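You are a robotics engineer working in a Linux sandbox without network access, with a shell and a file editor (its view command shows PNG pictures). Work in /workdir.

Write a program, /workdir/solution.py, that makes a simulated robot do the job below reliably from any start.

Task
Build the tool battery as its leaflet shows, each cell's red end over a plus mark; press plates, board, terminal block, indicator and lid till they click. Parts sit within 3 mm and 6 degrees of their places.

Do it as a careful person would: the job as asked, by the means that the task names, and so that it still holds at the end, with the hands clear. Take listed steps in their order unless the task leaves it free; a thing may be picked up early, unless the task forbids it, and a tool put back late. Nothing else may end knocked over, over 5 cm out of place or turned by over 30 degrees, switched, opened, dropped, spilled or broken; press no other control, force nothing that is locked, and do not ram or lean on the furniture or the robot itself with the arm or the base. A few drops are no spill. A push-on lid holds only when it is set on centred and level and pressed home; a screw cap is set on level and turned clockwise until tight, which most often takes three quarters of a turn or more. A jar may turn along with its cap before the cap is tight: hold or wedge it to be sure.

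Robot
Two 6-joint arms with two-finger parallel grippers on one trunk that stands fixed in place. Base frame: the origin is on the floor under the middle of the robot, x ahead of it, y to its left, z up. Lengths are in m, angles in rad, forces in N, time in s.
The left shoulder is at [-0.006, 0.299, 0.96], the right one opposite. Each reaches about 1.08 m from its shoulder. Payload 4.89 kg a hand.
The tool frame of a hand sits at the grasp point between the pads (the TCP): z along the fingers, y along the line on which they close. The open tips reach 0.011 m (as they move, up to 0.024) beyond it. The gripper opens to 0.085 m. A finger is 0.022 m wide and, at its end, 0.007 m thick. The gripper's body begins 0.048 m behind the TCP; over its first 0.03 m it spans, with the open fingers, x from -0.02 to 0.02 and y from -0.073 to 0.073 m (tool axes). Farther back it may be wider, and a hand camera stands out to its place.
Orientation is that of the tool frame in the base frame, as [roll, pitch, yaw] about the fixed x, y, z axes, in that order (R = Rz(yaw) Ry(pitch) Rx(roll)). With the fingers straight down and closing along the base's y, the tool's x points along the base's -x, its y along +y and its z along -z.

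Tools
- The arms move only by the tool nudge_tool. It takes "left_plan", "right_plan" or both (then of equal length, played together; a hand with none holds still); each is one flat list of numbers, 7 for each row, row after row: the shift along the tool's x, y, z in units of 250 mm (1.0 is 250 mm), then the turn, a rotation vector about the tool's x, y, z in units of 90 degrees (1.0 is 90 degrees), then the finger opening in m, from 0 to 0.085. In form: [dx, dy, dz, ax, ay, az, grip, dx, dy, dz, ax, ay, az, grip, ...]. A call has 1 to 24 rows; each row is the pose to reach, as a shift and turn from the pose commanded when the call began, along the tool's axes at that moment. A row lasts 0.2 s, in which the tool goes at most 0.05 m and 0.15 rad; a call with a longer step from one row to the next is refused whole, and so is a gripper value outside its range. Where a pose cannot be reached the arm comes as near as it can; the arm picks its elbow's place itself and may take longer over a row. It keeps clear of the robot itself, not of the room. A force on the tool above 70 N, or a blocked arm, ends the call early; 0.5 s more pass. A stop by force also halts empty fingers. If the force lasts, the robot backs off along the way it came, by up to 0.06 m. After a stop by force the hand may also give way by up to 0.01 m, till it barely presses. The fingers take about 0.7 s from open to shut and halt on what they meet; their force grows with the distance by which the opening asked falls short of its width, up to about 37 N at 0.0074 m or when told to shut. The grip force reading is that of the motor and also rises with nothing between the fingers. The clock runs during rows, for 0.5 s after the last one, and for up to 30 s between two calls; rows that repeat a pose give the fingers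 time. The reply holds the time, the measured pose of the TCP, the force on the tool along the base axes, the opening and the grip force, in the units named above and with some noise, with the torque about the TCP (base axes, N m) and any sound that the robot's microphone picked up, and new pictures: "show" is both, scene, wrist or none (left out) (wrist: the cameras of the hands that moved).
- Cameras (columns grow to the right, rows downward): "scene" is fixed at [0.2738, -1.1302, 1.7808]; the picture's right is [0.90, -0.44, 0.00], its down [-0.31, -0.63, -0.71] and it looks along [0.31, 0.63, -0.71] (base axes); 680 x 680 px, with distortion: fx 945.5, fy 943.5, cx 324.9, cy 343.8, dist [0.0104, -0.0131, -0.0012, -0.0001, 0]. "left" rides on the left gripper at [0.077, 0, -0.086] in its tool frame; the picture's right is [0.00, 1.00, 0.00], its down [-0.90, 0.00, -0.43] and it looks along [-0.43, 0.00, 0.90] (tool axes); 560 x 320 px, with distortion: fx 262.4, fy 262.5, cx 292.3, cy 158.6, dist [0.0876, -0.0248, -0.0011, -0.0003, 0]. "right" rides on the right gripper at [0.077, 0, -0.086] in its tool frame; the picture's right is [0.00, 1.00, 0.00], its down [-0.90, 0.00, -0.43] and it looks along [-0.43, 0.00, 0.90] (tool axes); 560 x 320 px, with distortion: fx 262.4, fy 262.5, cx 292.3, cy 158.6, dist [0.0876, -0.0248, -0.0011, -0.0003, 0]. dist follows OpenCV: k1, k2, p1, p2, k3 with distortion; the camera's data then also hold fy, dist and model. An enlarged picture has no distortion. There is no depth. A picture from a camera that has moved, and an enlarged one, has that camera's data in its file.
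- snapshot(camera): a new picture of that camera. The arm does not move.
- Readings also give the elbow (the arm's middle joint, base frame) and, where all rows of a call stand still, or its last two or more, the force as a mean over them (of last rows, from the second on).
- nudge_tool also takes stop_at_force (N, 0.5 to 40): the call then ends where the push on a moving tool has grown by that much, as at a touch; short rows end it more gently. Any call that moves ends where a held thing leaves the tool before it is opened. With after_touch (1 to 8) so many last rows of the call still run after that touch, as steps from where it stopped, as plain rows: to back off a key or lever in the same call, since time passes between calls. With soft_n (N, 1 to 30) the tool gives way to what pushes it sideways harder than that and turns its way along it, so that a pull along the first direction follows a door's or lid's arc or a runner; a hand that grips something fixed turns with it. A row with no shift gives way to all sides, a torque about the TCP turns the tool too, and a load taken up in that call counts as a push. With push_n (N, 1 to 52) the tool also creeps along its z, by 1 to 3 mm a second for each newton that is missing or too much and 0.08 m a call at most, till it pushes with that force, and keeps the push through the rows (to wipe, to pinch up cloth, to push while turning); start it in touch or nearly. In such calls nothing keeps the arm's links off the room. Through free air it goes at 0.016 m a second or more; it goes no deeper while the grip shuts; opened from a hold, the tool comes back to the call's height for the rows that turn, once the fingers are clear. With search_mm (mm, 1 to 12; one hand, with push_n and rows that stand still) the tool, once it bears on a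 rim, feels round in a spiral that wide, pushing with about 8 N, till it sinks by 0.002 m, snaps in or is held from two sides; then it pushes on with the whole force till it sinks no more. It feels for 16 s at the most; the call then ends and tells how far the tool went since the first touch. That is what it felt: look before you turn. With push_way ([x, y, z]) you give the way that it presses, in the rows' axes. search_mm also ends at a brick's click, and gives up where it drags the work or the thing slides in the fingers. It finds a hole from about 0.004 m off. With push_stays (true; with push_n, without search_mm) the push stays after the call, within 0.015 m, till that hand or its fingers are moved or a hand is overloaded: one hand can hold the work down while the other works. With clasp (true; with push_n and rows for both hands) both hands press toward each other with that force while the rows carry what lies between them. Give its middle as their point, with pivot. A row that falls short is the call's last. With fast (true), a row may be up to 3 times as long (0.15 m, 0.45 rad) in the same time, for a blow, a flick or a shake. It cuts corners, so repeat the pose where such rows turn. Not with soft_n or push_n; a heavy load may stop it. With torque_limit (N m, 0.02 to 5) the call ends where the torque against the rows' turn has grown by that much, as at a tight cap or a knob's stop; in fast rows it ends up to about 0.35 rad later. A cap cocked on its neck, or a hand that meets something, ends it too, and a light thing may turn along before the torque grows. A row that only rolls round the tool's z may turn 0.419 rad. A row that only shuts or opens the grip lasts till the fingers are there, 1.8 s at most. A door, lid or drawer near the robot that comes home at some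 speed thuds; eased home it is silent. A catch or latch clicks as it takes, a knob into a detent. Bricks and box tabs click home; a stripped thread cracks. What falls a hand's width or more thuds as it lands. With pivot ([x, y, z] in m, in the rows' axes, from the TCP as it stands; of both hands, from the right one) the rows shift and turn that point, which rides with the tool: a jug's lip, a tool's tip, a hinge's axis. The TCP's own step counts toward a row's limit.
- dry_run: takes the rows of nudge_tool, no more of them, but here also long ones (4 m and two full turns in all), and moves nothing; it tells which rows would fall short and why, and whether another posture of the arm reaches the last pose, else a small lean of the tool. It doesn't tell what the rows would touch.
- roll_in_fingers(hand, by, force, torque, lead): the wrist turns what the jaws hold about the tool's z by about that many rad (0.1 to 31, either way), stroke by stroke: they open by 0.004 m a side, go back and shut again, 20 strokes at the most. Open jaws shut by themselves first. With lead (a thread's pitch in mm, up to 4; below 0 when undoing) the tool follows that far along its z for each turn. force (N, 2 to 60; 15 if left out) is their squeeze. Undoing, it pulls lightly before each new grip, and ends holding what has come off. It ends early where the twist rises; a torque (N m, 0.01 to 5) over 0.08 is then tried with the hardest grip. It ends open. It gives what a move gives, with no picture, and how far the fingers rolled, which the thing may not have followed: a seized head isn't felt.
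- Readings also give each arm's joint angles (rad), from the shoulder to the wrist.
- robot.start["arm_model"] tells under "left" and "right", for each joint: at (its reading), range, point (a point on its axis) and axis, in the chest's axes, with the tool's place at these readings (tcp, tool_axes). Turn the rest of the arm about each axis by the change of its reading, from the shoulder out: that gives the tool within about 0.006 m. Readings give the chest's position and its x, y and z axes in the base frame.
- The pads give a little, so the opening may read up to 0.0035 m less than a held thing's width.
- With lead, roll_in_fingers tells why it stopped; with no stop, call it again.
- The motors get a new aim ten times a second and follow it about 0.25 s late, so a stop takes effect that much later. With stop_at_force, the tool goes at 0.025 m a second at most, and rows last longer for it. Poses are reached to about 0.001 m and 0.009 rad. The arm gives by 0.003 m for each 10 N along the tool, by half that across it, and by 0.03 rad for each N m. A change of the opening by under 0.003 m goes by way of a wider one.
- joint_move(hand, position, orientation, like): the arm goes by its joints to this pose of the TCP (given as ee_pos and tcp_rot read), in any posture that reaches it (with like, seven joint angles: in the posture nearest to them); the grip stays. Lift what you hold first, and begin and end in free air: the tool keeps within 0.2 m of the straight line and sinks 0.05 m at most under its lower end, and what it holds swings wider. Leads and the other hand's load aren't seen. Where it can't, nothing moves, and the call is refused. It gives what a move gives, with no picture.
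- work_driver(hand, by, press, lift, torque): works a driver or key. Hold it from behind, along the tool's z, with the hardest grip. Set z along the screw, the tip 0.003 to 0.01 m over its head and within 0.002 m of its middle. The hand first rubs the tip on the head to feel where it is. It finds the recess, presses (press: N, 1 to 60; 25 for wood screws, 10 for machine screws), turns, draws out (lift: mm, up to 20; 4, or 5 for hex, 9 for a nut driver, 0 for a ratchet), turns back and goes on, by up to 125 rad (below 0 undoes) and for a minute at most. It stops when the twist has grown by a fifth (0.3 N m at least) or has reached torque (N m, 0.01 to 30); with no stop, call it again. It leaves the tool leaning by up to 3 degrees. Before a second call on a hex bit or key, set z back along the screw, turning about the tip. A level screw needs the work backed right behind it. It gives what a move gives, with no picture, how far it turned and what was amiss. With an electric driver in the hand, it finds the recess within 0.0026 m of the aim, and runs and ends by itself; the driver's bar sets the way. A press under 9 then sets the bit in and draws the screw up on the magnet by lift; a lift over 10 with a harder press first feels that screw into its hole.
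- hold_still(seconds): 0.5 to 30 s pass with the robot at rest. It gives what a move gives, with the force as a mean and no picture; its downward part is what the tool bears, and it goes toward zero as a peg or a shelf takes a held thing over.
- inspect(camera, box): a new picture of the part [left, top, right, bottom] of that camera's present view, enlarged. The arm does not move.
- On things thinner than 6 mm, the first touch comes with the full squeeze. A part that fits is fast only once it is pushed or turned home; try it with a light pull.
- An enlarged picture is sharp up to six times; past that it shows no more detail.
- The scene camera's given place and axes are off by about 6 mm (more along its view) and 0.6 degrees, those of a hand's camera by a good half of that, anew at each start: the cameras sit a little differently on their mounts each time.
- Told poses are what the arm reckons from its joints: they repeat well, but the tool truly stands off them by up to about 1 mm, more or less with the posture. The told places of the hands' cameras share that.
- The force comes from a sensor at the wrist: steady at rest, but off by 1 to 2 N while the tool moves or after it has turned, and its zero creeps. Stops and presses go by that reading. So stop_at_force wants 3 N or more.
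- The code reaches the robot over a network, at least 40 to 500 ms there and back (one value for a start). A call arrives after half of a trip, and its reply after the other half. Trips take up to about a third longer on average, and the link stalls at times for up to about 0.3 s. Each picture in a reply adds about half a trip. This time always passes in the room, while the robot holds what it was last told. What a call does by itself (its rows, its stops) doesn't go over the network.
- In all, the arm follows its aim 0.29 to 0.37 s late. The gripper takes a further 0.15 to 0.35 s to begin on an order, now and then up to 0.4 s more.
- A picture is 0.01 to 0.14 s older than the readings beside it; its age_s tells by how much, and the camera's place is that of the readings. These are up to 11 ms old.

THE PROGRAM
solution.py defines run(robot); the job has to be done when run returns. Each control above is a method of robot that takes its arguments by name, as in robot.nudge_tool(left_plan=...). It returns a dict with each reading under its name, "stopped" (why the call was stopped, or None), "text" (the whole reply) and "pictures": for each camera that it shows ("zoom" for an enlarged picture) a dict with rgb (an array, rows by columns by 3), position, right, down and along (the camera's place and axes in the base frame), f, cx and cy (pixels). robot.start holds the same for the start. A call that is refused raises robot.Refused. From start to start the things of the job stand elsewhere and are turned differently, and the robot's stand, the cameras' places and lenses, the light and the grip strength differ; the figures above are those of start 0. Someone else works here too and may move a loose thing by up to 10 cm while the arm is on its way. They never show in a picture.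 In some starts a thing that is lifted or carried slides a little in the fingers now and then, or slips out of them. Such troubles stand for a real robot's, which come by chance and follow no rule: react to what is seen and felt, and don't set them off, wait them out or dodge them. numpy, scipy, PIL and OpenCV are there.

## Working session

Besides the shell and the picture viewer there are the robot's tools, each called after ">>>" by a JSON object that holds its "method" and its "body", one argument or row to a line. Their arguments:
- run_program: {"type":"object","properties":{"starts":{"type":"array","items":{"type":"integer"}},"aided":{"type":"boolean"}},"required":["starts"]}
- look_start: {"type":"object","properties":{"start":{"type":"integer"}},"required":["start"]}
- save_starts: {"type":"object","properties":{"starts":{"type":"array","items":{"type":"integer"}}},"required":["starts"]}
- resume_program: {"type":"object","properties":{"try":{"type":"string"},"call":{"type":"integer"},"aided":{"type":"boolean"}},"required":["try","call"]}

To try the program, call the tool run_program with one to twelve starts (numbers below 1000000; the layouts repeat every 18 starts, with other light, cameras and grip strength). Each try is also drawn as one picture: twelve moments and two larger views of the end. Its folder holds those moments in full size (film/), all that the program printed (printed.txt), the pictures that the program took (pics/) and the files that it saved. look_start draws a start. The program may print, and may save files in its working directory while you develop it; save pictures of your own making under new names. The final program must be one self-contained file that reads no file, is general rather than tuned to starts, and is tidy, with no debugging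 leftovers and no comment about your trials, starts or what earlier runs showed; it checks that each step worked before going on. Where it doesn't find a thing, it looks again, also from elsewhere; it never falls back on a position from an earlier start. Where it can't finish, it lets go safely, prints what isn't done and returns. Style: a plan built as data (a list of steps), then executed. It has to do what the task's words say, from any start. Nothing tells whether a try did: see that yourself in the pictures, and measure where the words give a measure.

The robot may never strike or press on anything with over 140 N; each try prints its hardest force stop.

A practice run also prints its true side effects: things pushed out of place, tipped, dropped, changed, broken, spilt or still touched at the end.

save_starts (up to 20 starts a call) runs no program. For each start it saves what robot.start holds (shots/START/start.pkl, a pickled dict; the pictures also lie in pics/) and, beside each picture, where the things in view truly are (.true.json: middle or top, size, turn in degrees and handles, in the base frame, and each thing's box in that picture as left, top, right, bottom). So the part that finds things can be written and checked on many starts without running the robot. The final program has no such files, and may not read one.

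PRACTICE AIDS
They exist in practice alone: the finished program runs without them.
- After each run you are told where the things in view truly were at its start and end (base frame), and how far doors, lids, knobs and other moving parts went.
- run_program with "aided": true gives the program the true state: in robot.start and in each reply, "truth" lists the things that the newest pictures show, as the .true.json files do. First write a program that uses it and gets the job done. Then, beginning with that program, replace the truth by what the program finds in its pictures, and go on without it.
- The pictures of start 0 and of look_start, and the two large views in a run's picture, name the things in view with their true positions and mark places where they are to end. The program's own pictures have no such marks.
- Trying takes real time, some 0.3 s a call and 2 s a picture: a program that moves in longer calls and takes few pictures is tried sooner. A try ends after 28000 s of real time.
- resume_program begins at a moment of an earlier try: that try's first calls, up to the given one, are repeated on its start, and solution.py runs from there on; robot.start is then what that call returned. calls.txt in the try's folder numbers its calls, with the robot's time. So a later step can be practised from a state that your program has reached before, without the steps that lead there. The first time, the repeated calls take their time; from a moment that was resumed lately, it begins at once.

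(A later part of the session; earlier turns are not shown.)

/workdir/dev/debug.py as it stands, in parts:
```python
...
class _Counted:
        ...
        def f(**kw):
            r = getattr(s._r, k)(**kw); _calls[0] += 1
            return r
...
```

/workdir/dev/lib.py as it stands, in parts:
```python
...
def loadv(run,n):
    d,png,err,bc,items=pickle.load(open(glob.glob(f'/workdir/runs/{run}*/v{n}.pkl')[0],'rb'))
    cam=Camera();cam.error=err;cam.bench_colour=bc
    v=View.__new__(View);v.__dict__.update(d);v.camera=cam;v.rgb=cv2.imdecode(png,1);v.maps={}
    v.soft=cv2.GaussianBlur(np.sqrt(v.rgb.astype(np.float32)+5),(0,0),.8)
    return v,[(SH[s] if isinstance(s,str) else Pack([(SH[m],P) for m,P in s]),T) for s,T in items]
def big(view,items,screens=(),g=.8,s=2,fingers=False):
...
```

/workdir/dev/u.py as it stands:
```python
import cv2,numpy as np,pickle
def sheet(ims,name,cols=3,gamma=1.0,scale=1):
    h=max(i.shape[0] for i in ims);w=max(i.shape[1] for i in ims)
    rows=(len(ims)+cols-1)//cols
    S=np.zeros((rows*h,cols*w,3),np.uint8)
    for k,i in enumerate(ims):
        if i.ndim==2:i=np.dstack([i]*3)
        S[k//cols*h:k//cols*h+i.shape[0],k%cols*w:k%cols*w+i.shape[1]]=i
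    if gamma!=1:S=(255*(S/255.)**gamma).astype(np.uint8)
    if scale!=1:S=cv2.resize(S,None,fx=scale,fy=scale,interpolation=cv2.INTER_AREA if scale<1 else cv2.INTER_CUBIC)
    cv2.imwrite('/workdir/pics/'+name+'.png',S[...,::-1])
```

>>> {"method": "run_program", "body": {
  "starts": [67,68,69,70,71,74]
}}

```text
start 67: the program ran to its end; ended at 759 s after 184 calls; force stops 0; side effects: none; picture: runs/021_start67/film.png
truly, at the start (base frame, m): black pack shell middle [0.913, -0.233, 0.751], turned 2.0 degrees; teal cell middle [0.782, 0.026, 0.755], turned -99.0 degrees; teal cell middle [0.777, -0.009, 0.755], turned -99.0 degrees; teal cell middle [0.771, -0.045, 0.755], turned -99.0 degrees; teal cell middle [0.766, -0.08, 0.755], turned -99.0 degrees; teal cell middle [0.76, -0.116, 0.755], turned -99.0 degrees; teal cell middle [0.79, -0.433, 0.755], turned -68.0 degrees; teal cell middle [0.803, -0.466, 0.755], turned -68.0 degrees; teal cell middle [0.817, -0.5, 0.755], turned -68.0 degrees; teal cell middle [0.831, -0.533, 0.755], turned -68.0 degrees; teal cell middle [0.844, -0.566, 0.755], turned -68.0 degrees; ribbed cell spacer middle [1.012, -0.014, 0.748], turned 79.0 degrees; black cell cover middle [0.966, -0.361, 0.749], turned 85.0 degrees; orange release catch middle [1.017, -0.257, 0.752], turned 65.0 degrees; red contact plate middle [0.877, -0.072, 0.765], turned -89.0 degrees; blue contact plate middle [0.917, -0.071, 0.765], turned -89.0 degrees
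truly, at the end (base frame, m): black pack shell middle [0.913, -0.233, 0.751], turned 2.0 degrees; teal cell middle [0.782, 0.027, 0.755], turned -99.0 degrees; teal cell middle [0.776, -0.009, 0.755], turned -99.0 degrees; teal cell middle [0.771, -0.044, 0.755], turned -99.0 degrees; teal cell middle [0.765, -0.08, 0.755], turned -96.0 degrees; teal cell middle [0.76, -0.116, 0.755], turned -99.0 degrees; teal cell middle [0.79, -0.433, 0.755], turned -68.0 degrees; teal cell middle [0.803, -0.466, 0.755], turned -68.0 degrees; teal cell middle [0.817, -0.5, 0.755], turned -68.0 degrees; teal cell middle [0.831, -0.533, 0.755], turned -68.0 degrees; teal cell middle [0.844, -0.566, 0.755], turned -68.0 degrees; ribbed cell spacer middle [1.012, -0.014, 0.748], turned 79.0 degrees; black cell cover middle [0.966, -0.361, 0.749], turned 85.0 degrees; orange release catch middle [1.017, -0.257, 0.752], turned 65.0 degrees; red contact plate middle [0.83, -0.063, 0.742], turned -97.0 degrees; blue contact plate middle [0.919, -0.071, 0.765], turned -88.0 degrees
red plate: DEV DROP
red plate: the right arm fell short
red plate: something is in the way at the red plate
red plate: something is in the way at the red plate
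red plate: something is in the way at the red plate
red plate: something is in the way at the red plate
red plate: something is in the way at the red plate
red plate: something is in the way at the red plate
Not done: red plate, blue plate, lower cell 1, lower cell 2, lower cell 3, lower cell 4, lower cell 5
real 1371 cpu 369

start 68: the program ran to its end; ended at 1730 s after 580 calls; force stops 0; side effects: none; picture: runs/021_start68/film.png
truly, at the start (base frame, m): black pack shell middle [0.814, -0.323, 0.751], turned -37.0 degrees; teal cell middle [0.639, 0.088, 0.755], turned -91.0 degrees; teal cell middle [0.639, 0.052, 0.755], turned -91.0 degrees; teal cell middle [0.638, 0.016, 0.755], turned -91.0 degrees; teal cell middle [0.638, -0.02, 0.755], turned -91.0 degrees; teal cell middle [0.637, -0.056, 0.755], turned -91.0 degrees; teal cell middle [0.685, -0.39, 0.755], turned -91.0 degrees; teal cell middle [0.684, -0.426, 0.755], turned -91.0 degrees; teal cell middle [0.684, -0.462, 0.755], turned -91.0 degrees; teal cell middle [0.683, -0.498, 0.755], turned -91.0 degrees; teal cell middle [0.683, -0.534, 0.755], turned -91.0 degrees; ribbed cell spacer middle [0.929, -0.016, 0.748], turned -52.0 degrees; black cell cover middle [0.79, -0.472, 0.749], turned -89.0 degrees; orange release catch middle [0.606, -0.377, 0.752], turned 21.0 degrees; red contact plate middle [0.765, 0.028, 0.765], turned -118.0 degrees; blue contact plate middle [0.801, 0.009, 0.765], turned -118.0 degrees
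truly, at the end (base frame, m): black pack shell middle [0.814, -0.323, 0.751], turned -37.0 degrees; teal cell middle [0.639, 0.088, 0.755], turned -91.0 degrees; teal cell middle [0.639, 0.052, 0.755], turned -91.0 degrees; teal cell middle [0.638, 0.016, 0.755], turned -91.0 degrees; teal cell middle [0.638, -0.02, 0.755], turned -91.0 degrees; teal cell middle [0.637, -0.056, 0.755], turned -91.0 degrees; teal cell middle [0.779, -0.296, 0.753], turned 143.0 degrees; teal cell middle [0.784, -0.324, 0.776], turned 101.0 degrees; teal cell middle [0.684, -0.462, 0.755], turned -91.0 degrees; teal cell middle [0.683, -0.498, 0.755], turned -91.0 degrees; teal cell middle [0.683, -0.534, 0.755], turned -91.0 degrees; ribbed cell spacer middle [0.929, -0.016, 0.748], turned -52.0 degrees; black cell cover middle [0.79, -0.472, 0.749], turned -89.0 degrees; orange release catch middle [0.606, -0.377, 0.752], turned 21.0 degrees; red contact plate middle [0.793, -0.351, 0.764], turned -37.0 degrees; blue contact plate middle [0.835, -0.294, 0.764], turned -37.0 degrees
red plate: DEV DROP
red plate: the red plate does not go in
red plate: the red plate does not go in
blue plate: DEV DROP
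lower cell 1: DEV DROP
lower cell 1: what looked like the cell is something else
lower cell 1: what looked like the cell is something else
lower cell 2: DEV DROP
lower cell 2: what looked like the cell is something else
lower cell 2: what looked like the cell is something else
lower cell 2: what looked like the cell is something else
lower cell 2: what looked like the cell is something else
lower cell 2: what looked like the cell is something else
lower cell 2: what looked like the cell is something else
lower cell 2: what looked like the cell is something else
Not done: lower cell 2, lower cell 3, lower cell 4, lower cell 5
real 2899 cpu 839

start 69: the program ran to its end; ended at 826 s after 197 calls; force stops 0; side effects: none; picture: runs/021_start69/film.png
truly, at the start (base frame, m): black pack shell middle [0.854, -0.324, 0.751], turned 25.0 degrees; teal cell middle [0.647, 0.105, 0.755], turned -85.0 degrees; teal cell middle [0.65, 0.07, 0.755], turned -85.0 degrees; teal cell middle [0.654, 0.034, 0.755], turned -85.0 degrees; teal cell middle [0.657, -0.002, 0.755], turned -85.0 degrees; teal cell middle [0.66, -0.038, 0.755], turned -85.0 degrees; teal cell middle [0.639, -0.375, 0.755], turned -82.0 degrees; teal cell middle [0.644, -0.411, 0.755], turned -82.0 degrees; teal cell middle [0.649, -0.446, 0.755], turned -82.0 degrees; teal cell middle [0.653, -0.482, 0.755], turned -82.0 degrees; teal cell middle [0.658, -0.518, 0.755], turned -82.0 degrees; ribbed cell spacer middle [0.924, 0.068, 0.748], turned -21.0 degrees; black cell cover middle [0.775, -0.468, 0.749], turned -93.0 degrees; orange release catch middle [0.796, -0.577, 0.752], turned -94.0 degrees; red contact plate middle [0.782, -0.059, 0.765], turned -95.0 degrees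; blue contact plate middle [0.822, -0.062, 0.765], turned -95.0 degrees
truly, at the end (base frame, m): black pack shell middle [0.854, -0.324, 0.751], turned 25.0 degrees; teal cell middle [0.647, 0.105, 0.755], turned -85.0 degrees; teal cell middle [0.65, 0.07, 0.755], turned -85.0 degrees; teal cell middle [0.654, 0.034, 0.755], turned -85.0 degrees; teal cell middle [0.657, -0.002, 0.755], turned -85.0 degrees; teal cell middle [0.66, -0.038, 0.755], turned -85.0 degrees; teal cell middle [0.639, -0.375, 0.755], turned -82.0 degrees; teal cell middle [0.644, -0.411, 0.755], turned -82.0 degrees; teal cell middle [0.649, -0.446, 0.755], turned -82.0 degrees; teal cell middle [0.653, -0.482, 0.755], turned -82.0 degrees; teal cell middle [0.658, -0.518, 0.755], turned -82.0 degrees; ribbed cell spacer middle [0.924, 0.068, 0.748], turned -21.0 degrees; black cell cover middle [0.775, -0.468, 0.749], turned -93.0 degrees; orange release catch middle [0.796, -0.577, 0.752], turned -94.0 degrees; red contact plate middle [0.811, -0.142, 0.743], turned -180.0 degrees; blue contact plate middle [0.822, -0.062, 0.765], turned -95.0 degrees
red plate: DEV DROP
red plate: what looked like the red plate is something else
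red plate: what looked like the red plate is something else
red plate: what looked like the red plate is something else
red plate: what looked like the red plate is something else
red plate: neither hand can get at the red plate
red plate: what looked like the red plate is something else
red plate: what looked like the red plate is something else
Not done: red plate, blue plate, lower cell 1, lower cell 2, lower cell 3, lower cell 4, lower cell 5
real 1611 cpu 525

start 70: the program ran to its end; ended at 1874 s after 631 calls; force stops 0; side effects: none; picture: runs/021_start70/film.png
truly, at the start (base frame, m): black pack shell middle [0.799, -0.214, 0.751], turned -92.0 degrees; teal cell middle [0.675, 0.068, 0.755], turned -86.0 degrees; teal cell middle [0.678, 0.032, 0.755], turned -86.0 degrees; teal cell middle [0.68, -0.004, 0.755], turned -86.0 degrees; teal cell middle [0.683, -0.04, 0.755], turned -86.0 degrees; teal cell middle [0.686, -0.076, 0.755], turned -86.0 degrees; teal cell middle [0.659, -0.408, 0.755], turned -95.0 degrees; teal cell middle [0.656, -0.444, 0.755], turned -95.0 degrees; teal cell middle [0.652, -0.479, 0.755], turned -95.0 degrees; teal cell middle [0.649, -0.515, 0.755], turned -95.0 degrees; teal cell middle [0.646, -0.551, 0.755], turned -95.0 degrees; ribbed cell spacer middle [1.037, -0.006, 0.748], turned -11.0 degrees; black cell cover middle [0.773, -0.421, 0.749], turned -101.0 degrees; orange release catch middle [0.881, -0.204, 0.752], turned -53.0 degrees; red contact plate middle [0.839, -0.08, 0.765], turned -64.0 degrees; blue contact plate middle [0.874, -0.062, 0.765], turned -64.0 degrees
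truly, at the end (base frame, m): black pack shell middle [0.802, -0.213, 0.751], turned -91.0 degrees; teal cell middle [0.675, 0.068, 0.755], turned -86.0 degrees; teal cell middle [0.678, 0.032, 0.755], turned -86.0 degrees; teal cell middle [0.68, -0.004, 0.755], turned -86.0 degrees; teal cell middle [0.683, -0.04, 0.755], turned -86.0 degrees; teal cell middle [0.686, -0.076, 0.755], turned -86.0 degrees; teal cell middle [0.803, -0.168, 0.774], turned -91.0 degrees; teal cell middle [0.656, -0.444, 0.755], turned -95.0 degrees; teal cell middle [0.652, -0.479, 0.755], turned -95.0 degrees; teal cell middle [0.649, -0.515, 0.755], turned -95.0 degrees; teal cell middle [0.646, -0.551, 0.755], turned -95.0 degrees; ribbed cell spacer middle [1.037, -0.006, 0.748], turned -11.0 degrees; black cell cover middle [0.773, -0.421, 0.749], turned -101.0 degrees; orange release catch middle [0.881, -0.204, 0.752], turned -53.0 degrees; red contact plate middle [0.766, -0.212, 0.764], turned -91.0 degrees; blue contact plate middle [0.837, -0.214, 0.764], turned -91.0 degrees
red plate: DEV DROP
red plate: the red plate does not go in
red plate: the red plate does not go in
red plate: the held thing left the tool
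red plate: something is in the way at the red plate
blue plate: DEV DROP
lower cell 1: DEV DROP
lower cell 1: what looked like the cell is something else
lower cell 1: the held thing left the tool
lower cell 1: the pack is not where it was
lower cell 1: the pack is not where it was
lower cell 1: what looked like the cell is something else
lower cell 1: the pack is not where it was
lower cell 1: the pack is not where it was
Not done: lower cell 1, lower cell 2, lower cell 3, lower cell 4, lower cell 5
real 2824 cpu 580

start 71: the program ran to its end; ended at 705 s after 194 calls; force stops 0; side effects: none; picture: runs/021_start71/film.png
truly, at the start (base frame, m): black pack shell middle [0.792, -0.246, 0.751], turned 26.0 degrees; teal cell middle [0.661, 0.055, 0.755], turned -86.0 degrees; teal cell middle [0.664, 0.019, 0.755], turned -86.0 degrees; teal cell middle [0.666, -0.016, 0.755], turned -86.0 degrees; teal cell middle [0.669, -0.052, 0.755], turned -86.0 degrees; teal cell middle [0.672, -0.088, 0.755], turned -86.0 degrees; teal cell middle [0.662, -0.39, 0.755], turned -91.0 degrees; teal cell middle [0.662, -0.426, 0.755], turned -91.0 degrees; teal cell middle [0.661, -0.462, 0.755], turned -91.0 degrees; teal cell middle [0.66, -0.498, 0.755], turned -91.0 degrees; teal cell middle [0.659, -0.534, 0.755], turned -91.0 degrees; ribbed cell spacer middle [0.944, 0.048, 0.748], turned 160.0 degrees; black cell cover middle [0.79, -0.466, 0.749], turned 5.0 degrees; orange release catch middle [0.908, -0.428, 0.752], turned 132.0 degrees; red contact plate middle [0.791, 0.022, 0.765], turned -100.0 degrees; blue contact plate middle [0.831, 0.015, 0.765], turned -100.0 degrees
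truly, at the end (base frame, m): black pack shell middle [0.792, -0.246, 0.751], turned 26.0 degrees; teal cell middle [0.661, 0.055, 0.755], turned -86.0 degrees; teal cell middle [0.664, 0.019, 0.755], turned -86.0 degrees; teal cell middle [0.666, -0.016, 0.755], turned -86.0 degrees; teal cell middle [0.669, -0.052, 0.755], turned -86.0 degrees; teal cell middle [0.672, -0.088, 0.755], turned -86.0 degrees; teal cell middle [0.662, -0.39, 0.755], turned -91.0 degrees; teal cell middle [0.662, -0.426, 0.755], turned -91.0 degrees; teal cell middle [0.661, -0.462, 0.755], turned -91.0 degrees; teal cell middle [0.66, -0.498, 0.755], turned -91.0 degrees; teal cell middle [0.659, -0.534, 0.755], turned -91.0 degrees; ribbed cell spacer middle [0.944, 0.048, 0.748], turned 160.0 degrees; black cell cover middle [0.79, -0.466, 0.749], turned 5.0 degrees; orange release catch middle [0.908, -0.428, 0.752], turned 132.0 degrees; red contact plate middle [0.79, 0.019, 0.801], turned -3.0 degrees; blue contact plate middle [0.83, 0.015, 0.765], turned -100.0 degrees
red plate: DEV DROP
red plate: the red plate sits wrongly in the fingers
red plate: neither hand can get at the red plate
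red plate: what looked like the red plate is something else
red plate: what looked like the red plate is something else
red plate: neither hand can get at the red plate
red plate: what looked like the red plate is something else
Not done: red plate, blue plate, lower cell 1, lower cell 2, lower cell 3, lower cell 4, lower cell 5
real 1374 cpu 388

start 74: the program ran to its end; ended at 921 s after 252 calls; force stops 0; side effects: none; picture: runs/021_start74/film.png
truly, at the start (base frame, m): black pack shell middle [0.86, -0.296, 0.751], turned -90.0 degrees; teal cell middle [0.698, 0.059, 0.755], turned -89.0 degrees; teal cell middle [0.699, 0.023, 0.755], turned -89.0 degrees; teal cell middle [0.699, -0.013, 0.755], turned -89.0 degrees; teal cell middle [0.7, -0.049, 0.755], turned -89.0 degrees; teal cell middle [0.7, -0.085, 0.755], turned -89.0 degrees; teal cell middle [0.687, -0.418, 0.755], turned -87.0 degrees; teal cell middle [0.689, -0.454, 0.755], turned -87.0 degrees; teal cell middle [0.69, -0.49, 0.755], turned -87.0 degrees; teal cell middle [0.692, -0.526, 0.755], turned -87.0 degrees; teal cell middle [0.693, -0.562, 0.755], turned -87.0 degrees; ribbed cell spacer middle [1.045, 0.028, 0.748], turned -17.0 degrees; black cell cover middle [0.825, -0.564, 0.749], turned -87.0 degrees; orange release catch middle [0.792, -0.396, 0.752], turned 111.0 degrees; red contact plate middle [0.833, 0.001, 0.765], turned -59.0 degrees; blue contact plate middle [0.867, 0.021, 0.765], turned -59.0 degrees
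truly, at the end (base frame, m): black pack shell middle [0.861, -0.297, 0.751], turned -89.0 degrees; teal cell middle [0.698, 0.059, 0.755], turned -89.0 degrees; teal cell middle [0.699, 0.023, 0.755], turned -89.0 degrees; teal cell middle [0.699, -0.013, 0.755], turned -89.0 degrees; teal cell middle [0.7, -0.049, 0.755], turned -89.0 degrees; teal cell middle [0.7, -0.085, 0.755], turned -89.0 degrees; teal cell middle [0.687, -0.418, 0.755], turned -87.0 degrees; teal cell middle [0.689, -0.454, 0.755], turned -87.0 degrees; teal cell middle [0.69, -0.49, 0.755], turned -87.0 degrees; teal cell middle [0.692, -0.526, 0.755], turned -87.0 degrees; teal cell middle [0.693, -0.562, 0.755], turned -87.0 degrees; ribbed cell spacer middle [1.045, 0.028, 0.748], turned -17.0 degrees; black cell cover middle [0.825, -0.564, 0.749], turned -87.0 degrees; orange release catch middle [0.792, -0.396, 0.752], turned 111.0 degrees; red contact plate middle [0.825, -0.297, 0.764], turned -89.0 degrees; blue contact plate middle [0.869, 0.021, 0.765], turned -62.0 degrees
red plate: DEV DROP
blue plate: what looked like the blue plate is something else
blue plate: what looked like the blue plate is something else
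blue plate: what looked like the blue plate is something else
blue plate: no blue plate is in sight
blue plate: no blue plate is in sight
blue plate: no blue plate is in sight
blue plate: what looked like the blue plate is something else
blue plate: what looked like the blue plate is something else
Not done: blue plate, lower cell 1, lower cell 2, lower cell 3, lower cell 4, lower cell 5
real 1669 cpu 456
```

```bash
cd /workdir; cat > dev/f.sh <<'E'
f() { awk "/^== $2/{p=1;print;next} /^==/{p=0} p" /workdir/runs/$1/log.txt | grep -v -E '^hunt|^ hand |^evidence|^ try|^ recover' | awk '/^exam/{if(++n%3==1)print;next}1' | cut -c1-${3:-130}; }
E
. dev/f.sh; f 021_start67 'red plate' | sed -n 8,24p; echo; f 021_start69 'red plate' | sed -n 8,22p; echo; f 021_start71 'red plate' | sed -n 8,36p; echo; f 021_start74 'blue plate' | head -8
```

```text
TROUBLE red plate DEV DROP call45
find red plate .80 <849.6 -65.0 743.2|-76.0 -68.4 61.7> .80 <811.1 -60.6 743.8|-70.1 78.6 -70.9>
settle red plate .76 <850.6 -64.9 742.2|-72.2 -64.5 64.5> .77 <850.4 -64.9 741.6|-70.6 -62.9 65.3> .77 <850.4 -64.9 741.6|-70.6 -6
exam v15
 bring right <850.6 -64.9 742.2|-72.2 -64.5 64.5> <-35.7 -20.4 19.5|-85.1 34.4 -34.4> <877.4 -52.2 801.0|68.4 69.8 -68.4>
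 see red plate .70 <-.2 0 -.1|0 .1 0> v18
TROUBLE red plate the right arm fell short call64
find red plate .79 <810.2 -60.3 742.2|-65.7 74.6 -74.6> .80 <811.1 -60.7 741.1|-66.6 75.5 -73.2>
settle red plate .78 <850.6 -65.0 742.2|-72.3 -64.4 64.4> .80 <850.4 -65.0 742.0|-70.8 -63.0 65.3> .79 <811.6 -60.5 743.4|-67.5 75
exam v22
 bring right <850.6 -65.0 742.2|-72.3 -64.4 64.4> <-42.0 -21.0 19.5|0 127.3 127.3> <896.5 -358.0 742.2|-69.3 -69.3 69.3>
 see red plate .84 <-.3 0 .1|0 0 0> v25
TROUBLE red plate something is in the way at the red plate call83
find red plate .78 <810.3 -60.2 742.2|-65.7 74.6 -74.6> .79 <811.0 -60.3 740.5|-65.2 73.8 -74.8>
settle red plate .77 <850.6 -65.0 742.2|-72.2 -64.5 64.5> .79 <850.4 -65.0 741.7|-70.8 -63.2 65.2> .79 <811.7 -60.6 743.0|-67.4 75
exam v29
 bring right <850.6 -65.0 742.2|-72.2 -64.5 64.5> <-42.0 -21.0 19.5|0 127.3 127.3> <896.5 -358.0 742.2|-69.3 -69.3 69.3>

TROUBLE red plate DEV DROP call45
find red plate .61 <811.0 -124.3 742.1|-.2 127.2 -127.2> .61 <811.1 -163.3 741.9|.2 -127.2 -127.2>
find indicator .54 <775.5 -145.0 744.9|-.2 90.0 .2> .50 <793.9 -352.5 774.9|88.5 19.3 19.3>
settle red plate .27 <813.4 -127.2 739.9|0 0 -179.5>
exam v15
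TROUBLE red plate what looked like the red plate is something else call61
find red plate .45 <863.0 -350.0 739.9|0 0 24.5> .42 <856.7 -344.0 749.9|0 0 24.5>
settle red plate .28 <872.1 -365.9 739.9|0 0 24.4> .28 <849.8 -333.3 741.9|55.6 87.2 87.2> .25 <849.9 -334.0 742.1|-80.2 48.4 -48.
exam v21
TROUBLE red plate what looked like the red plate is something else call78
find red plate .49 <1160.6 -414.6 739.9|0 0 62.9> .50 <1193.9 -432.1 741.9|53.1 -89.9 -89.9>
settle red plate .26 <1140.8 -389.8 739.9|0 0 180.0> .25 <1135.2 -386.7 743.4|6.5 -3.9 176.1> .23 <1165.5 -444.0 741.9|0 127.3 127
exam v27
TROUBLE red plate what looked like the red plate is something else call93
find red plate .40 <1142.3 -199.4 739.9|0 0 70.9> .29 <1182.3 -189.8 741.9|59.8 -82.4 -82.4>

TROUBLE red plate DEV DROP call44
find red plate .63 <764.6 18.0 742.3|-73.5 -62.2 62.2> .62 <764.6 18.0 742.1|64.5 -76.3 -76.3>
settle red plate .61 <764.6 17.9 742.3|-73.5 -62.2 62.2> .60 <764.6 17.9 742.1|64.5 -76.3 -76.3> .63 <764.8 17.9 742.6|-75.5 -63.8
exam v15
 bring right <764.6 17.9 742.3|-73.5 -62.2 62.2> <-58.8 -19.8 19.5|-84.2 37.5 -37.5> <794.2 42.4 801.1|76.5 64.3 -76.5>
 see red plate .65 <.3 0 -.1|0 -.1 0> v18
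 gap 39.20 [-.3 -1.5 3.9] <1.1 1.0 -1.5|-.2 .3 -.1>
 got .66 <.3 0 .6|0 .4 0> <.5 2.1 .1|0 -.5 -1.1> v19
 slid .64 gain .15 <-.3 -3.0 -.7|0 -.1 2.4> v20
 see plate stand .58 <1.4 .1 0|0 0 -.2> v21
 in 5 .00 <.4 0 11.9|0 0 0> [.2 .4 .7] 0
 in 7 .00 <.4 0 11.8|0 0 0> [.3 -.6 1.4] 0
 in 5 .00 <.2 .6 11.7|0 0 0> [.1 -.1 1.2] 0
 in 7 .00 <.1 .4 11.5|0 0 0> [0 0 .8] 0
 in 5 .00 <-.2 -.2 .7|0 0 0> [0 -.6 1.3] 0
settle red plate .62 <793.1 39.2 801.1|62.9 -73.2 62.7> .56 <793.1 39.2 801.1|75.8 65.1 -75.7> .38 <825.9 23.8 742.1|64.2 -76.7 -7
exam v25
 hold <-20.5 0 47.8|0 -140.0 0>
 see red plate .74 <0 -.3 0|-.6 0 0> v28
 gap 4.00 [-.2 .1 0] <.1 .1 .3|.3 -.3 .1>
 got .25 <0 1.9 -.1|2.7 0 0> <.3 -.4 1.1|-.7 0 0> v29
TROUBLE red plate the red plate sits wrongly in the fingers call103
 down <-8.8 -.7 -7.3|.1 0 -.1> [1.2 -.6 .6]
find red plate .59 <705.5 14.6 742.1|71.3 -66.0 -66.0> .59 <705.3 17.5 742.1|71.4 -65.9 -65.9>
settle red plate .55 <704.8 -13.7 742.1|72.7 -63.7 -63.7> .55 <703.5 1.5 742.3|-66.2 -73.8 73.8> .38 <708.4 -19.0 746.4|73.0 -66.0
exam v33
TROUBLE red plate neither hand can get at the red plate call125
find red plate .52 <541.5 -61.6 742.1|69.3 69.2 69.2> .51 <541.7 -179.1 746.2|78.2 77.6 63.7>
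settle red plate .34 <542.9 -82.6 742.1|69.3 69.3 69.3> .26 <551.0 -51.7 740.1|0 0 -90.0> .26 <541.5 -86.4 742.3|-69.3 69.3 -69.3>

== blue plate 354.50 call127
settle blue plate .36 <889.2 36.1 742.2|-53.2 -89.8 89.8> .26 <837.0 44.5 742.0|67.7 71.7 71.7>
exam v37
TROUBLE blue plate what looked like the blue plate is something else call135
find blue plate .52 <766.6 279.0 742.2|-11.7 121.5 -121.5> .48 <642.6 276.3 742.2|-3.3 -125.8 125.8>
settle blue plate .27 <780.2 249.9 740.0|0 0 10.0> .25 <745.6 279.3 742.2|0 -127.3 127.3> .22 <780.8 248.1 743.0|-8.5 1.6 9.1>
exam v43
TROUBLE blue plate what looked like the blue plate is something else call150
```

```bash
cd /workdir/dev; cat > sv.py <<'E'
from lib import *
ims=[]
for a in sys.argv[1:]:
    if ':' in a:
        run,ns=a.split(':');ims+=[(run,int(n)) for n in ns.split(',')]
    else: s=float(a)
sheet([big(*loadv(r,n),s=s) for r,n in ims],'sv',2 if s>1 else 3)
E
python3 sv.py 021_start67:16,25 021_start69:16 021_start71:28,29,34 021_start74:37,38,39 0.8
```

```text
(no output)
```

View /workdir/pics/sv.png

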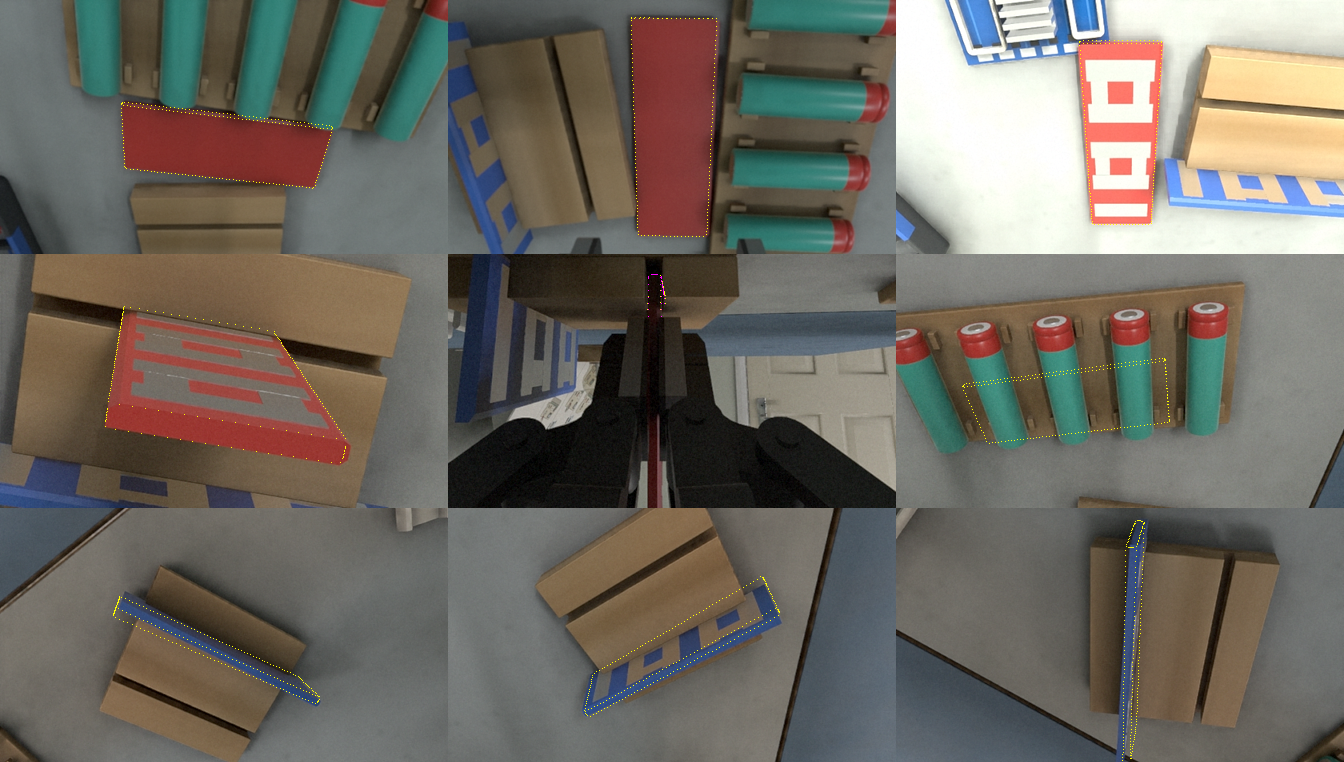

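```bash
cd /workdir; . dev/f.sh; g() { f "$@" | awk '/^ in /{match($0,/<[^|]*\|/); s=s" "substr($0,RSTART+1,RLENGTH-2)";"; next} {if(s)print " in"substr(s,1,150); s=""; print}' | grep -v -E '^exam|^ gap|^find'; }; declare -f g >> dev/f.sh; g 021_start68 'red plate' 100 | sed -n 6,60p; echo; g 021_start70 'red plate' 100| sed -n 6,60p
```

```text
TROUBLE red plate DEV DROP call44
settle red plate .61 <759.5 -45.6 754.1|-75.9 -58.7 40.1> .61 <759.5 -45.6 754.1|-75.9 -58.7 40.1> .
 drag <724.5 -28.5 751.8|-43.1 87.4 -81.6> <741.8 -37.3 778.6|0 180.0 0> [-15 -26 0]
settle red plate .63 <717.4 -41.6 750.2|-44.2 87.8 -83.5> .62 <752.1 -59.1 752.3|-77.1 -56.9 40.9> .
 drag <717.4 -41.6 750.2|-44.2 87.8 -83.5> <734.5 -50.6 776.9|0 180.0 0> [-15 -26 0]
settle red plate .66 <743.1 -74.5 742.1|-80.2 -48.5 48.5> .67 <708.8 -56.5 741.0|-52.2 86.4 -91.1> .
 bring right <743.1 -74.5 742.1|-80.2 -48.5 48.5> <-15.7 -20.4 19.5|41.0 101.5 101.5> <774.1 44.9 80
 see red plate .67 <0 0 0|0 -.1 0> v24
 got .50 <-.1 0 -.2|0 .4 0> <.5 .4 .2|.1 -.2 .1> v25
 see plate stand .51 <.6 -.3 0|0 0 -1.9> v27
 in .1 0 11.3; -.1 .2 11.3; .5 -.3 11.4; .2 -.1 11.2; .1 .2 11.5; -.2 .3 11.3;
 slid .57 gain .14 <.4 0 0|-.1 .1 -.4> v31
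 in -.1 .3 10.9; -.1 .1 10.7; .4 -.4 10.9; .2 -.3 10.7; 0 .5 10.9; -.3 .6 10.7; -.2 -.5 10.9; -.6 -.3 10.7; .3 .3 10.9; 0 .5 10.8; -.3 .5 10.8; -.6 .7 10
TROUBLE red plate the red plate does not go in call161
 down <-.1 -.2 -.3|.2 0 0> [.3 -.1 .9]
settle red plate .64 <708.8 -56.8 742.1|-53.9 89.2 -89.2> .66 <708.3 -56.6 741.2|-52.9 87.3 -90.1> .
 bring right <708.8 -56.8 742.1|-53.9 89.2 -89.2> <4.3 -20.4 19.5|-85.1 34.4 -34.4> <775.5 46.4 800.
 see red plate .66 <-.2 0 -1.2|0 -.1 0> v46
 got .56 <.1 0 .3|0 .6 0> <1.5 2.7 .7|0 -.1 1.1> v47
 see plate stand .56 <1.3 .7 0|0 0 0> v49
 in .2 .3 11.4; -.1 .5 11.4; .2 .2 11.2; 0 .4 11.2; -.2 .2 11.3; -.4 .4 11.1;
 slid .42 gain .12 <-2.4 -4.2 -.9|-.1 0 -1.5> v53
 in -.2 .4 13.6; -.3 .3 13.5; .4 -.3 13.9; .1 -.2 13.7; .5 0 13.5; 0 0 13.5; -.1 .5 13.6; -.1 .7 13.6; -.2 0 13.6; -.4 .1 13.6; .3 -.1 13.7; .1 .1 13.7; 
TROUBLE red plate the red plate does not go in call254
 down <4.1 -.4 -3.9|-.1 .1 -.1> [.3 .1 0]
settle red plate .65 <742.0 -76.8 742.1|-80.2 -48.4 48.4> .67 <707.4 -58.9 741.1|-52.5 86.3 -90.6> .
 bring right <742.0 -76.8 742.1|-80.2 -48.4 48.4> <-15.7 -20.4 19.5|41.0 101.5 101.5> <774.7 45.1 80
 see red plate .66 <0 0 .5|0 -.4 0> v68
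 got .53 <.9 0 .2|0 -.1 0> <.2 .2 -.1|.1 .1 .1> v69
 see plate stand .50 <0 0 0|0 0 1.1> v71
 in .2 -.2 10.2; .2 .1 -.5;
settle red plate .65 <775.1 44.4 801.4|48.1 -80.5 48.3> .59 <775.2 44.3 801.5|89.7 53.4 -89.3> .40 <
 hold <6.0 0 46.5|0 -132.0 0>
 see red plate .70 <0 .4 .1|.6 0 0> v76
 got .47 <0 .4 .1|.3 0 0> <.6 -.1 1.0|-.1 .6 -.2> v77
 see pack .59 <-.4 .2 0|0 0 .1> v79
 in .1 -.1 1.6;
 see pack .73 <0 -.3 0|0 0 -.1> v81
 see red plate .72 <-.7 0 0|0 0 .1> v82
 off .73 .00 .07

TROUBLE red plate DEV DROP call45
settle red plate .66 <768.6 -135.7 758.6|-85.4 52.1 -72.5> .64 <768.6 -135.7 758.6|51.1 83.8 65.0> .
 bring right <806.9 -128.3 757.9|-75.9 -69.5 89.4> <4.2 -7.0 19.4|-83.2 40.6 -40.6> <828.6 -62.7 800
 see red plate .68 <0 0 -.2|0 0 0> v18
 got .64 <-.4 .1 1.3|.3 1.1 0> <-.8 1.1 -.1|.1 .2 -2.7> v19
 see plate stand .51 <-.7 1.3 0|0 0 -.2> v21
 in .3 -.3 11.5; .2 -.5 11.4; -.1 .3 11.6; -.3 .2 11.5; -.1 -.1 11.4; -.2 -.1 11.4; -.1 -.3 11.5; -.2 -.4 11.5; 0 .1 11.4; -.2 0 11.3; -.1 .1 11.4; -.1 -
TROUBLE red plate the red plate does not go in call129
 down <.3 .5 .1|-.2 0 -.1> [.1 .1 .6]
settle red plate .66 <808.3 -127.6 757.7|-75.3 -70.2 90.1> .64 <808.3 -127.6 757.7|63.0 -67.6 -48.7>
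 bring right <808.3 -127.6 757.7|-75.3 -70.2 90.1> <4.1 -7.1 19.3|-83.2 40.6 -40.6> <829.3 -61.2 800
 see red plate .67 <-.1 0 -.2|0 0 0> v39
 got .64 <.2 0 1.3|.3 1.2 0> <1.2 -.2 -.2|-.1 -.4 2.0> v40
 slid .46 gain .15 <-2.3 -.5 -.6|.5 0 -3.4> v41
 see plate stand .53 <0 .6 0|0 0 -.1> v42
 in -.2 .4 13.5; -.4 .2 13.4; .2 .1 13.6; 0 -.1 13.5; .1 .1 13.5; -.1 0 13.5; .5 -.5 13.4; .4 -.2 13.2; .3 -.2 13.5; .4 -.3 13.6; 0 -.2 13.5; .2 .5 13.3;
TROUBLE red plate the red plate does not go in call219
 down <2.0 .2 -4.0|.4 .1 0> [-.5 .5 -.3]
settle red plate .66 <771.6 -134.2 758.3|-85.7 51.5 -70.9> .64 <771.6 -134.2 758.3|50.9 84.7 66.4> .
 bring right <809.6 -125.8 757.4|-74.6 -70.7 90.2> <4.0 -7.3 19.3|-83.2 40.6 -40.6> <829.7 -61.0 800
 see red plate .67 <.1 0 0|0 -.1 0> v60
 got .63 <0 0 1.2|.3 1.0 0> <1.2 -.1 -.2|-.1 -.4 2.0> v61
TROUBLE red plate the held thing left the tool call250
settle red plate .65 <817.7 -124.4 757.2|-74.3 -71.0 90.0> .63 <817.7 -124.4 757.2|63.8 -66.8 -48.9>
 bring right <817.7 -124.4 757.2|-74.3 -71.0 90.0> <3.9 -7.6 19.4|-83.2 40.6 -40.6> <829.9 -60.7 800
 see red plate .68 <-.1 0 .3|0 0 0> v68
TROUBLE red plate something is in the way at the red plate call271
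settle red plate .63 <752.9 -91.6 742.1|-68.4 70.6 -70.6> .65 <752.7 -91.7 740.9|-66.7 68.6 -71.7> .
 bring right <752.9 -91.6 742.1|-68.4 70.6 -70.6> <-15.7 -20.4 19.5|-85.1 34.4 -34.4> <829.5 -60.9 8
 see red plate .65 <-.2 0 .2|0 -.1 0> v75
 got .58 <-.1 0 0|0 -.1 0> <-1.4 -2.0 .2|0 0 -.6> v76
 see plate stand .56 <-.1 .5 0|0 0 -.2> v78
 in .5 -.1 .2;
settle red plate .67 <831.0 -60.3 800.7|87.5 -55.1 87.9> .57 <831.0 -60.3 800.7|49.9 79.3 -50.0> .30
 hold <-18.0 0 46.5|0 132.0 0>
 see red plate .64 <0 1.1 -.1|2.2 0 0> v83
 got .66 <0 -.3 .1|.5 0 0> <-2.1 -.8 -11.1|-.5 11.5 -.8> v84
 see pack .68 <.5 -.1 0|0 0 .2> v86
 in -.5 .5 1.0;
 see pack .67 <-.7 .1 0|0 0 -.1> v88
 see red plate .58 <0 -.2 0|0 0 0> v89
 off .22 .00 .03
```

```bash
cd /workdir/dev; python3 sv.py 021_start68:27,28,50 021_start70:21,22,79 0.8
```

```text
(no output)
```

View /workdir/pics/sv.png

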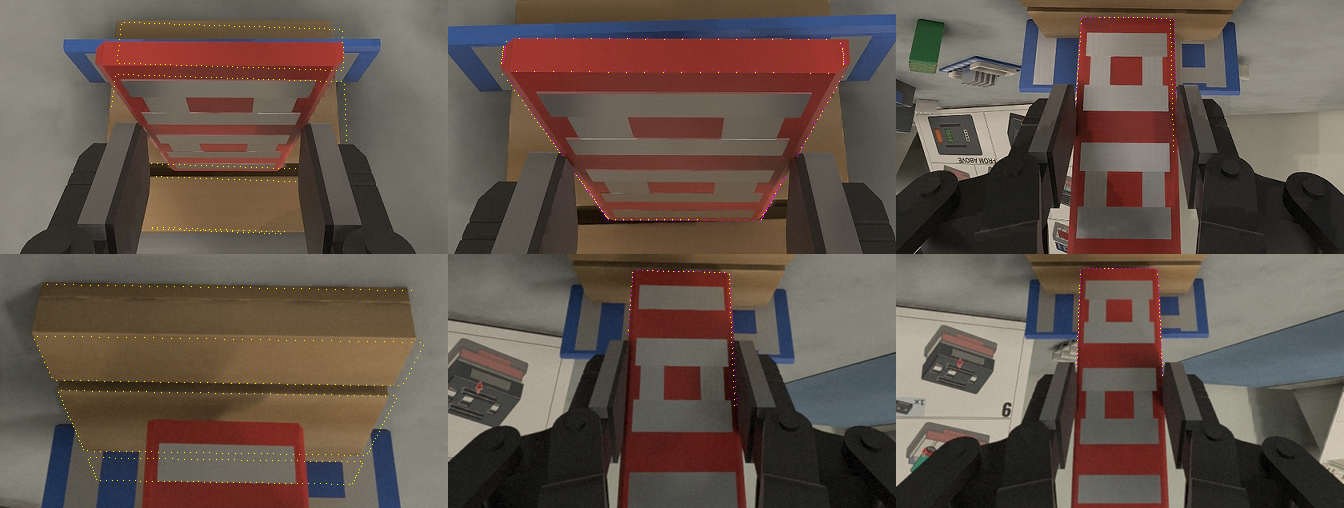

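```bash
cd /workdir; . dev/f.sh; f 021_start68 'lower cell 1' 110 | sed -n 6,19p; echo; f 021_start68 'lower cell 2' 110 | sed -n 6,11p; echo;  f 021_start70 'lower cell 1' 110| sed -n 6,30p
```

```text
TROUBLE lower cell 1 DEV DROP call383
find cell .66 <681.5 -486.4 772.6|0 0 -179.0> .63 <778.5 -300.1 774.3|-27.1 -18.3 -109.6>
settle cell .36 <691.0 -491.5 772.6|0 0 178.6>
exam v106
TROUBLE lower cell 1 what looked like the cell is something else call399
find cell .60 <829.9 -268.1 754.6|0 0 -37.0> .60 <833.9 -263.6 748.6|0 0 -36.3>
settle cell .23 <815.4 -276.7 748.6|0 0 150.0> .23 <815.4 -273.9 754.6|0 0 160.0> .23 <820.3 -273.6 759.7|-14.
exam v112
TROUBLE lower cell 1 what looked like the cell is something else call416
find cell .72 <778.3 -304.2 770.6|-41.0 -25.1 -111.3> .72 <778.3 -304.2 770.6|-41.0 -25.1 -111.3>
settle cell .71 <778.4 -304.4 771.6|-41.2 -25.3 -111.3> .40 <775.0 -305.7 748.6|0 0 -122.3> .38 <776.7 -306.1 
exam v118
 hold <15.4 0 18.4|179.6 0 -12.6>
 see cell .72 <-.1 -.3 .1|.1 0 .1> v121

TROUBLE lower cell 2 DEV DROP call460
find cell .70 <683.1 -489.1 772.6|0 0 -174.7> .44 <777.3 -297.2 782.6|0 0 -127.3>
settle cell .35 <694.2 -501.9 772.6|0 0 -1.0>
exam v133
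TROUBLE lower cell 2 what looked like the cell is something else call476
find cell .69 <832.6 -263.6 748.6|0 0 -36.9> .70 <834.0 -262.2 746.7|.5 1.7 -35.2>

TROUBLE lower cell 1 DEV DROP call448
find cell .65 <680.6 21.1 772.6|0 0 -173.4> .66 <801.5 -170.3 762.9|28.5 -.1 177.3>
settle cell .36 <672.0 29.8 772.6|0 0 -178.8>
exam v128
TROUBLE lower cell 1 what looked like the cell is something else call464
find cell .56 <817.7 -177.1 748.6|0 0 -167.8> .54 <813.8 -173.2 754.6|0 0 -166.8>
settle cell .73 <801.7 -170.2 762.2|28.3 -.1 177.5> .62 <811.8 -170.2 758.9|.1 18.2 -.5> .32 <807.5 -165.8 748
exam v134
 hold <15.4 0 21.9|179.6 0 -12.6>
 see cell .70 <-.2 .3 .1|0 0 -.1> v137
 gap 18.10 [-1.5 -.4 2.2] <.1 -.3 -.3|-.3 .1 .3>
 got .42 <.2 .1 -.1|0 0 .1> <-.1 0 0|0 .2 0> v138
TROUBLE lower cell 1 the held thing left the tool call489
find cell .64 <800.7 -169.8 762.6|-27.6 -.1 -177.3> .59 <690.2 -53.9 772.6|0 0 -175.2>
settle cell .73 <801.0 -169.7 762.2|-27.8 -.2 -177.2> .63 <811.3 -169.4 758.9|-.1 20.2 .7> .45 <795.0 -157.9 7
exam v142
 hold <15.4 0 21.9|179.6 0 -12.6>
 see cell .68 <0 .1 0|.1 0 .2> v145
 gap 18.40 [-1.1 1.6 .9] <.5 .2 -.4|0 .1 0>
 got .40 <.2 .1 -.1|-.1 0 -.3> <-.2 0 -.1|0 .3 0> v146
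 see pack .23 <.9 3.3 0|0 0 .8> v148
TROUBLE lower cell 1 the pack is not where it was call515
 down <1.2 -.1 -7.1|.1 -.2 -.2> [.8 -.6 -1.4]
find cell .67 <801.1 -169.5 769.1|-26.9 -.2 -177.2> .67 <801.1 -169.5 769.2|-26.9 -.2 -177.2>
settle cell .74 <801.4 -169.6 768.8|-25.8 -.3 -177.0> .74 <801.4 -169.6 768.8|-25.8 -.3 -177.0> .44 <798.3 -17
```

```bash
cd /workdir/dev; python3 sv.py 021_start68:104,106,119,131 021_start70:135,137,138,147,148 0.8; . ./f.sh;  f 021_start68 'lower cell 1' 110 | sed -n 20,29p
```

```text
 gap 18.50 [.4 -.3 .4] <-.1 .2 -.4|.3 -.3 -.1>
 got .48 <.1 -.1 -.1|-.1 0 -.1> <-.5 0 -.7|0 -.2 0> v122
 see pack .64 <.1 .2 0|0 0 0> v124
 in 5 16.50 <-.5 .2 16.3|0 0 0> [.2 0 .4] 0
 see pack .68 <.1 -.3 0|0 0 0> v126
 see cell .65 <-.4 0 0|0 0 -.1> v127
 off .38 .00 .11
```

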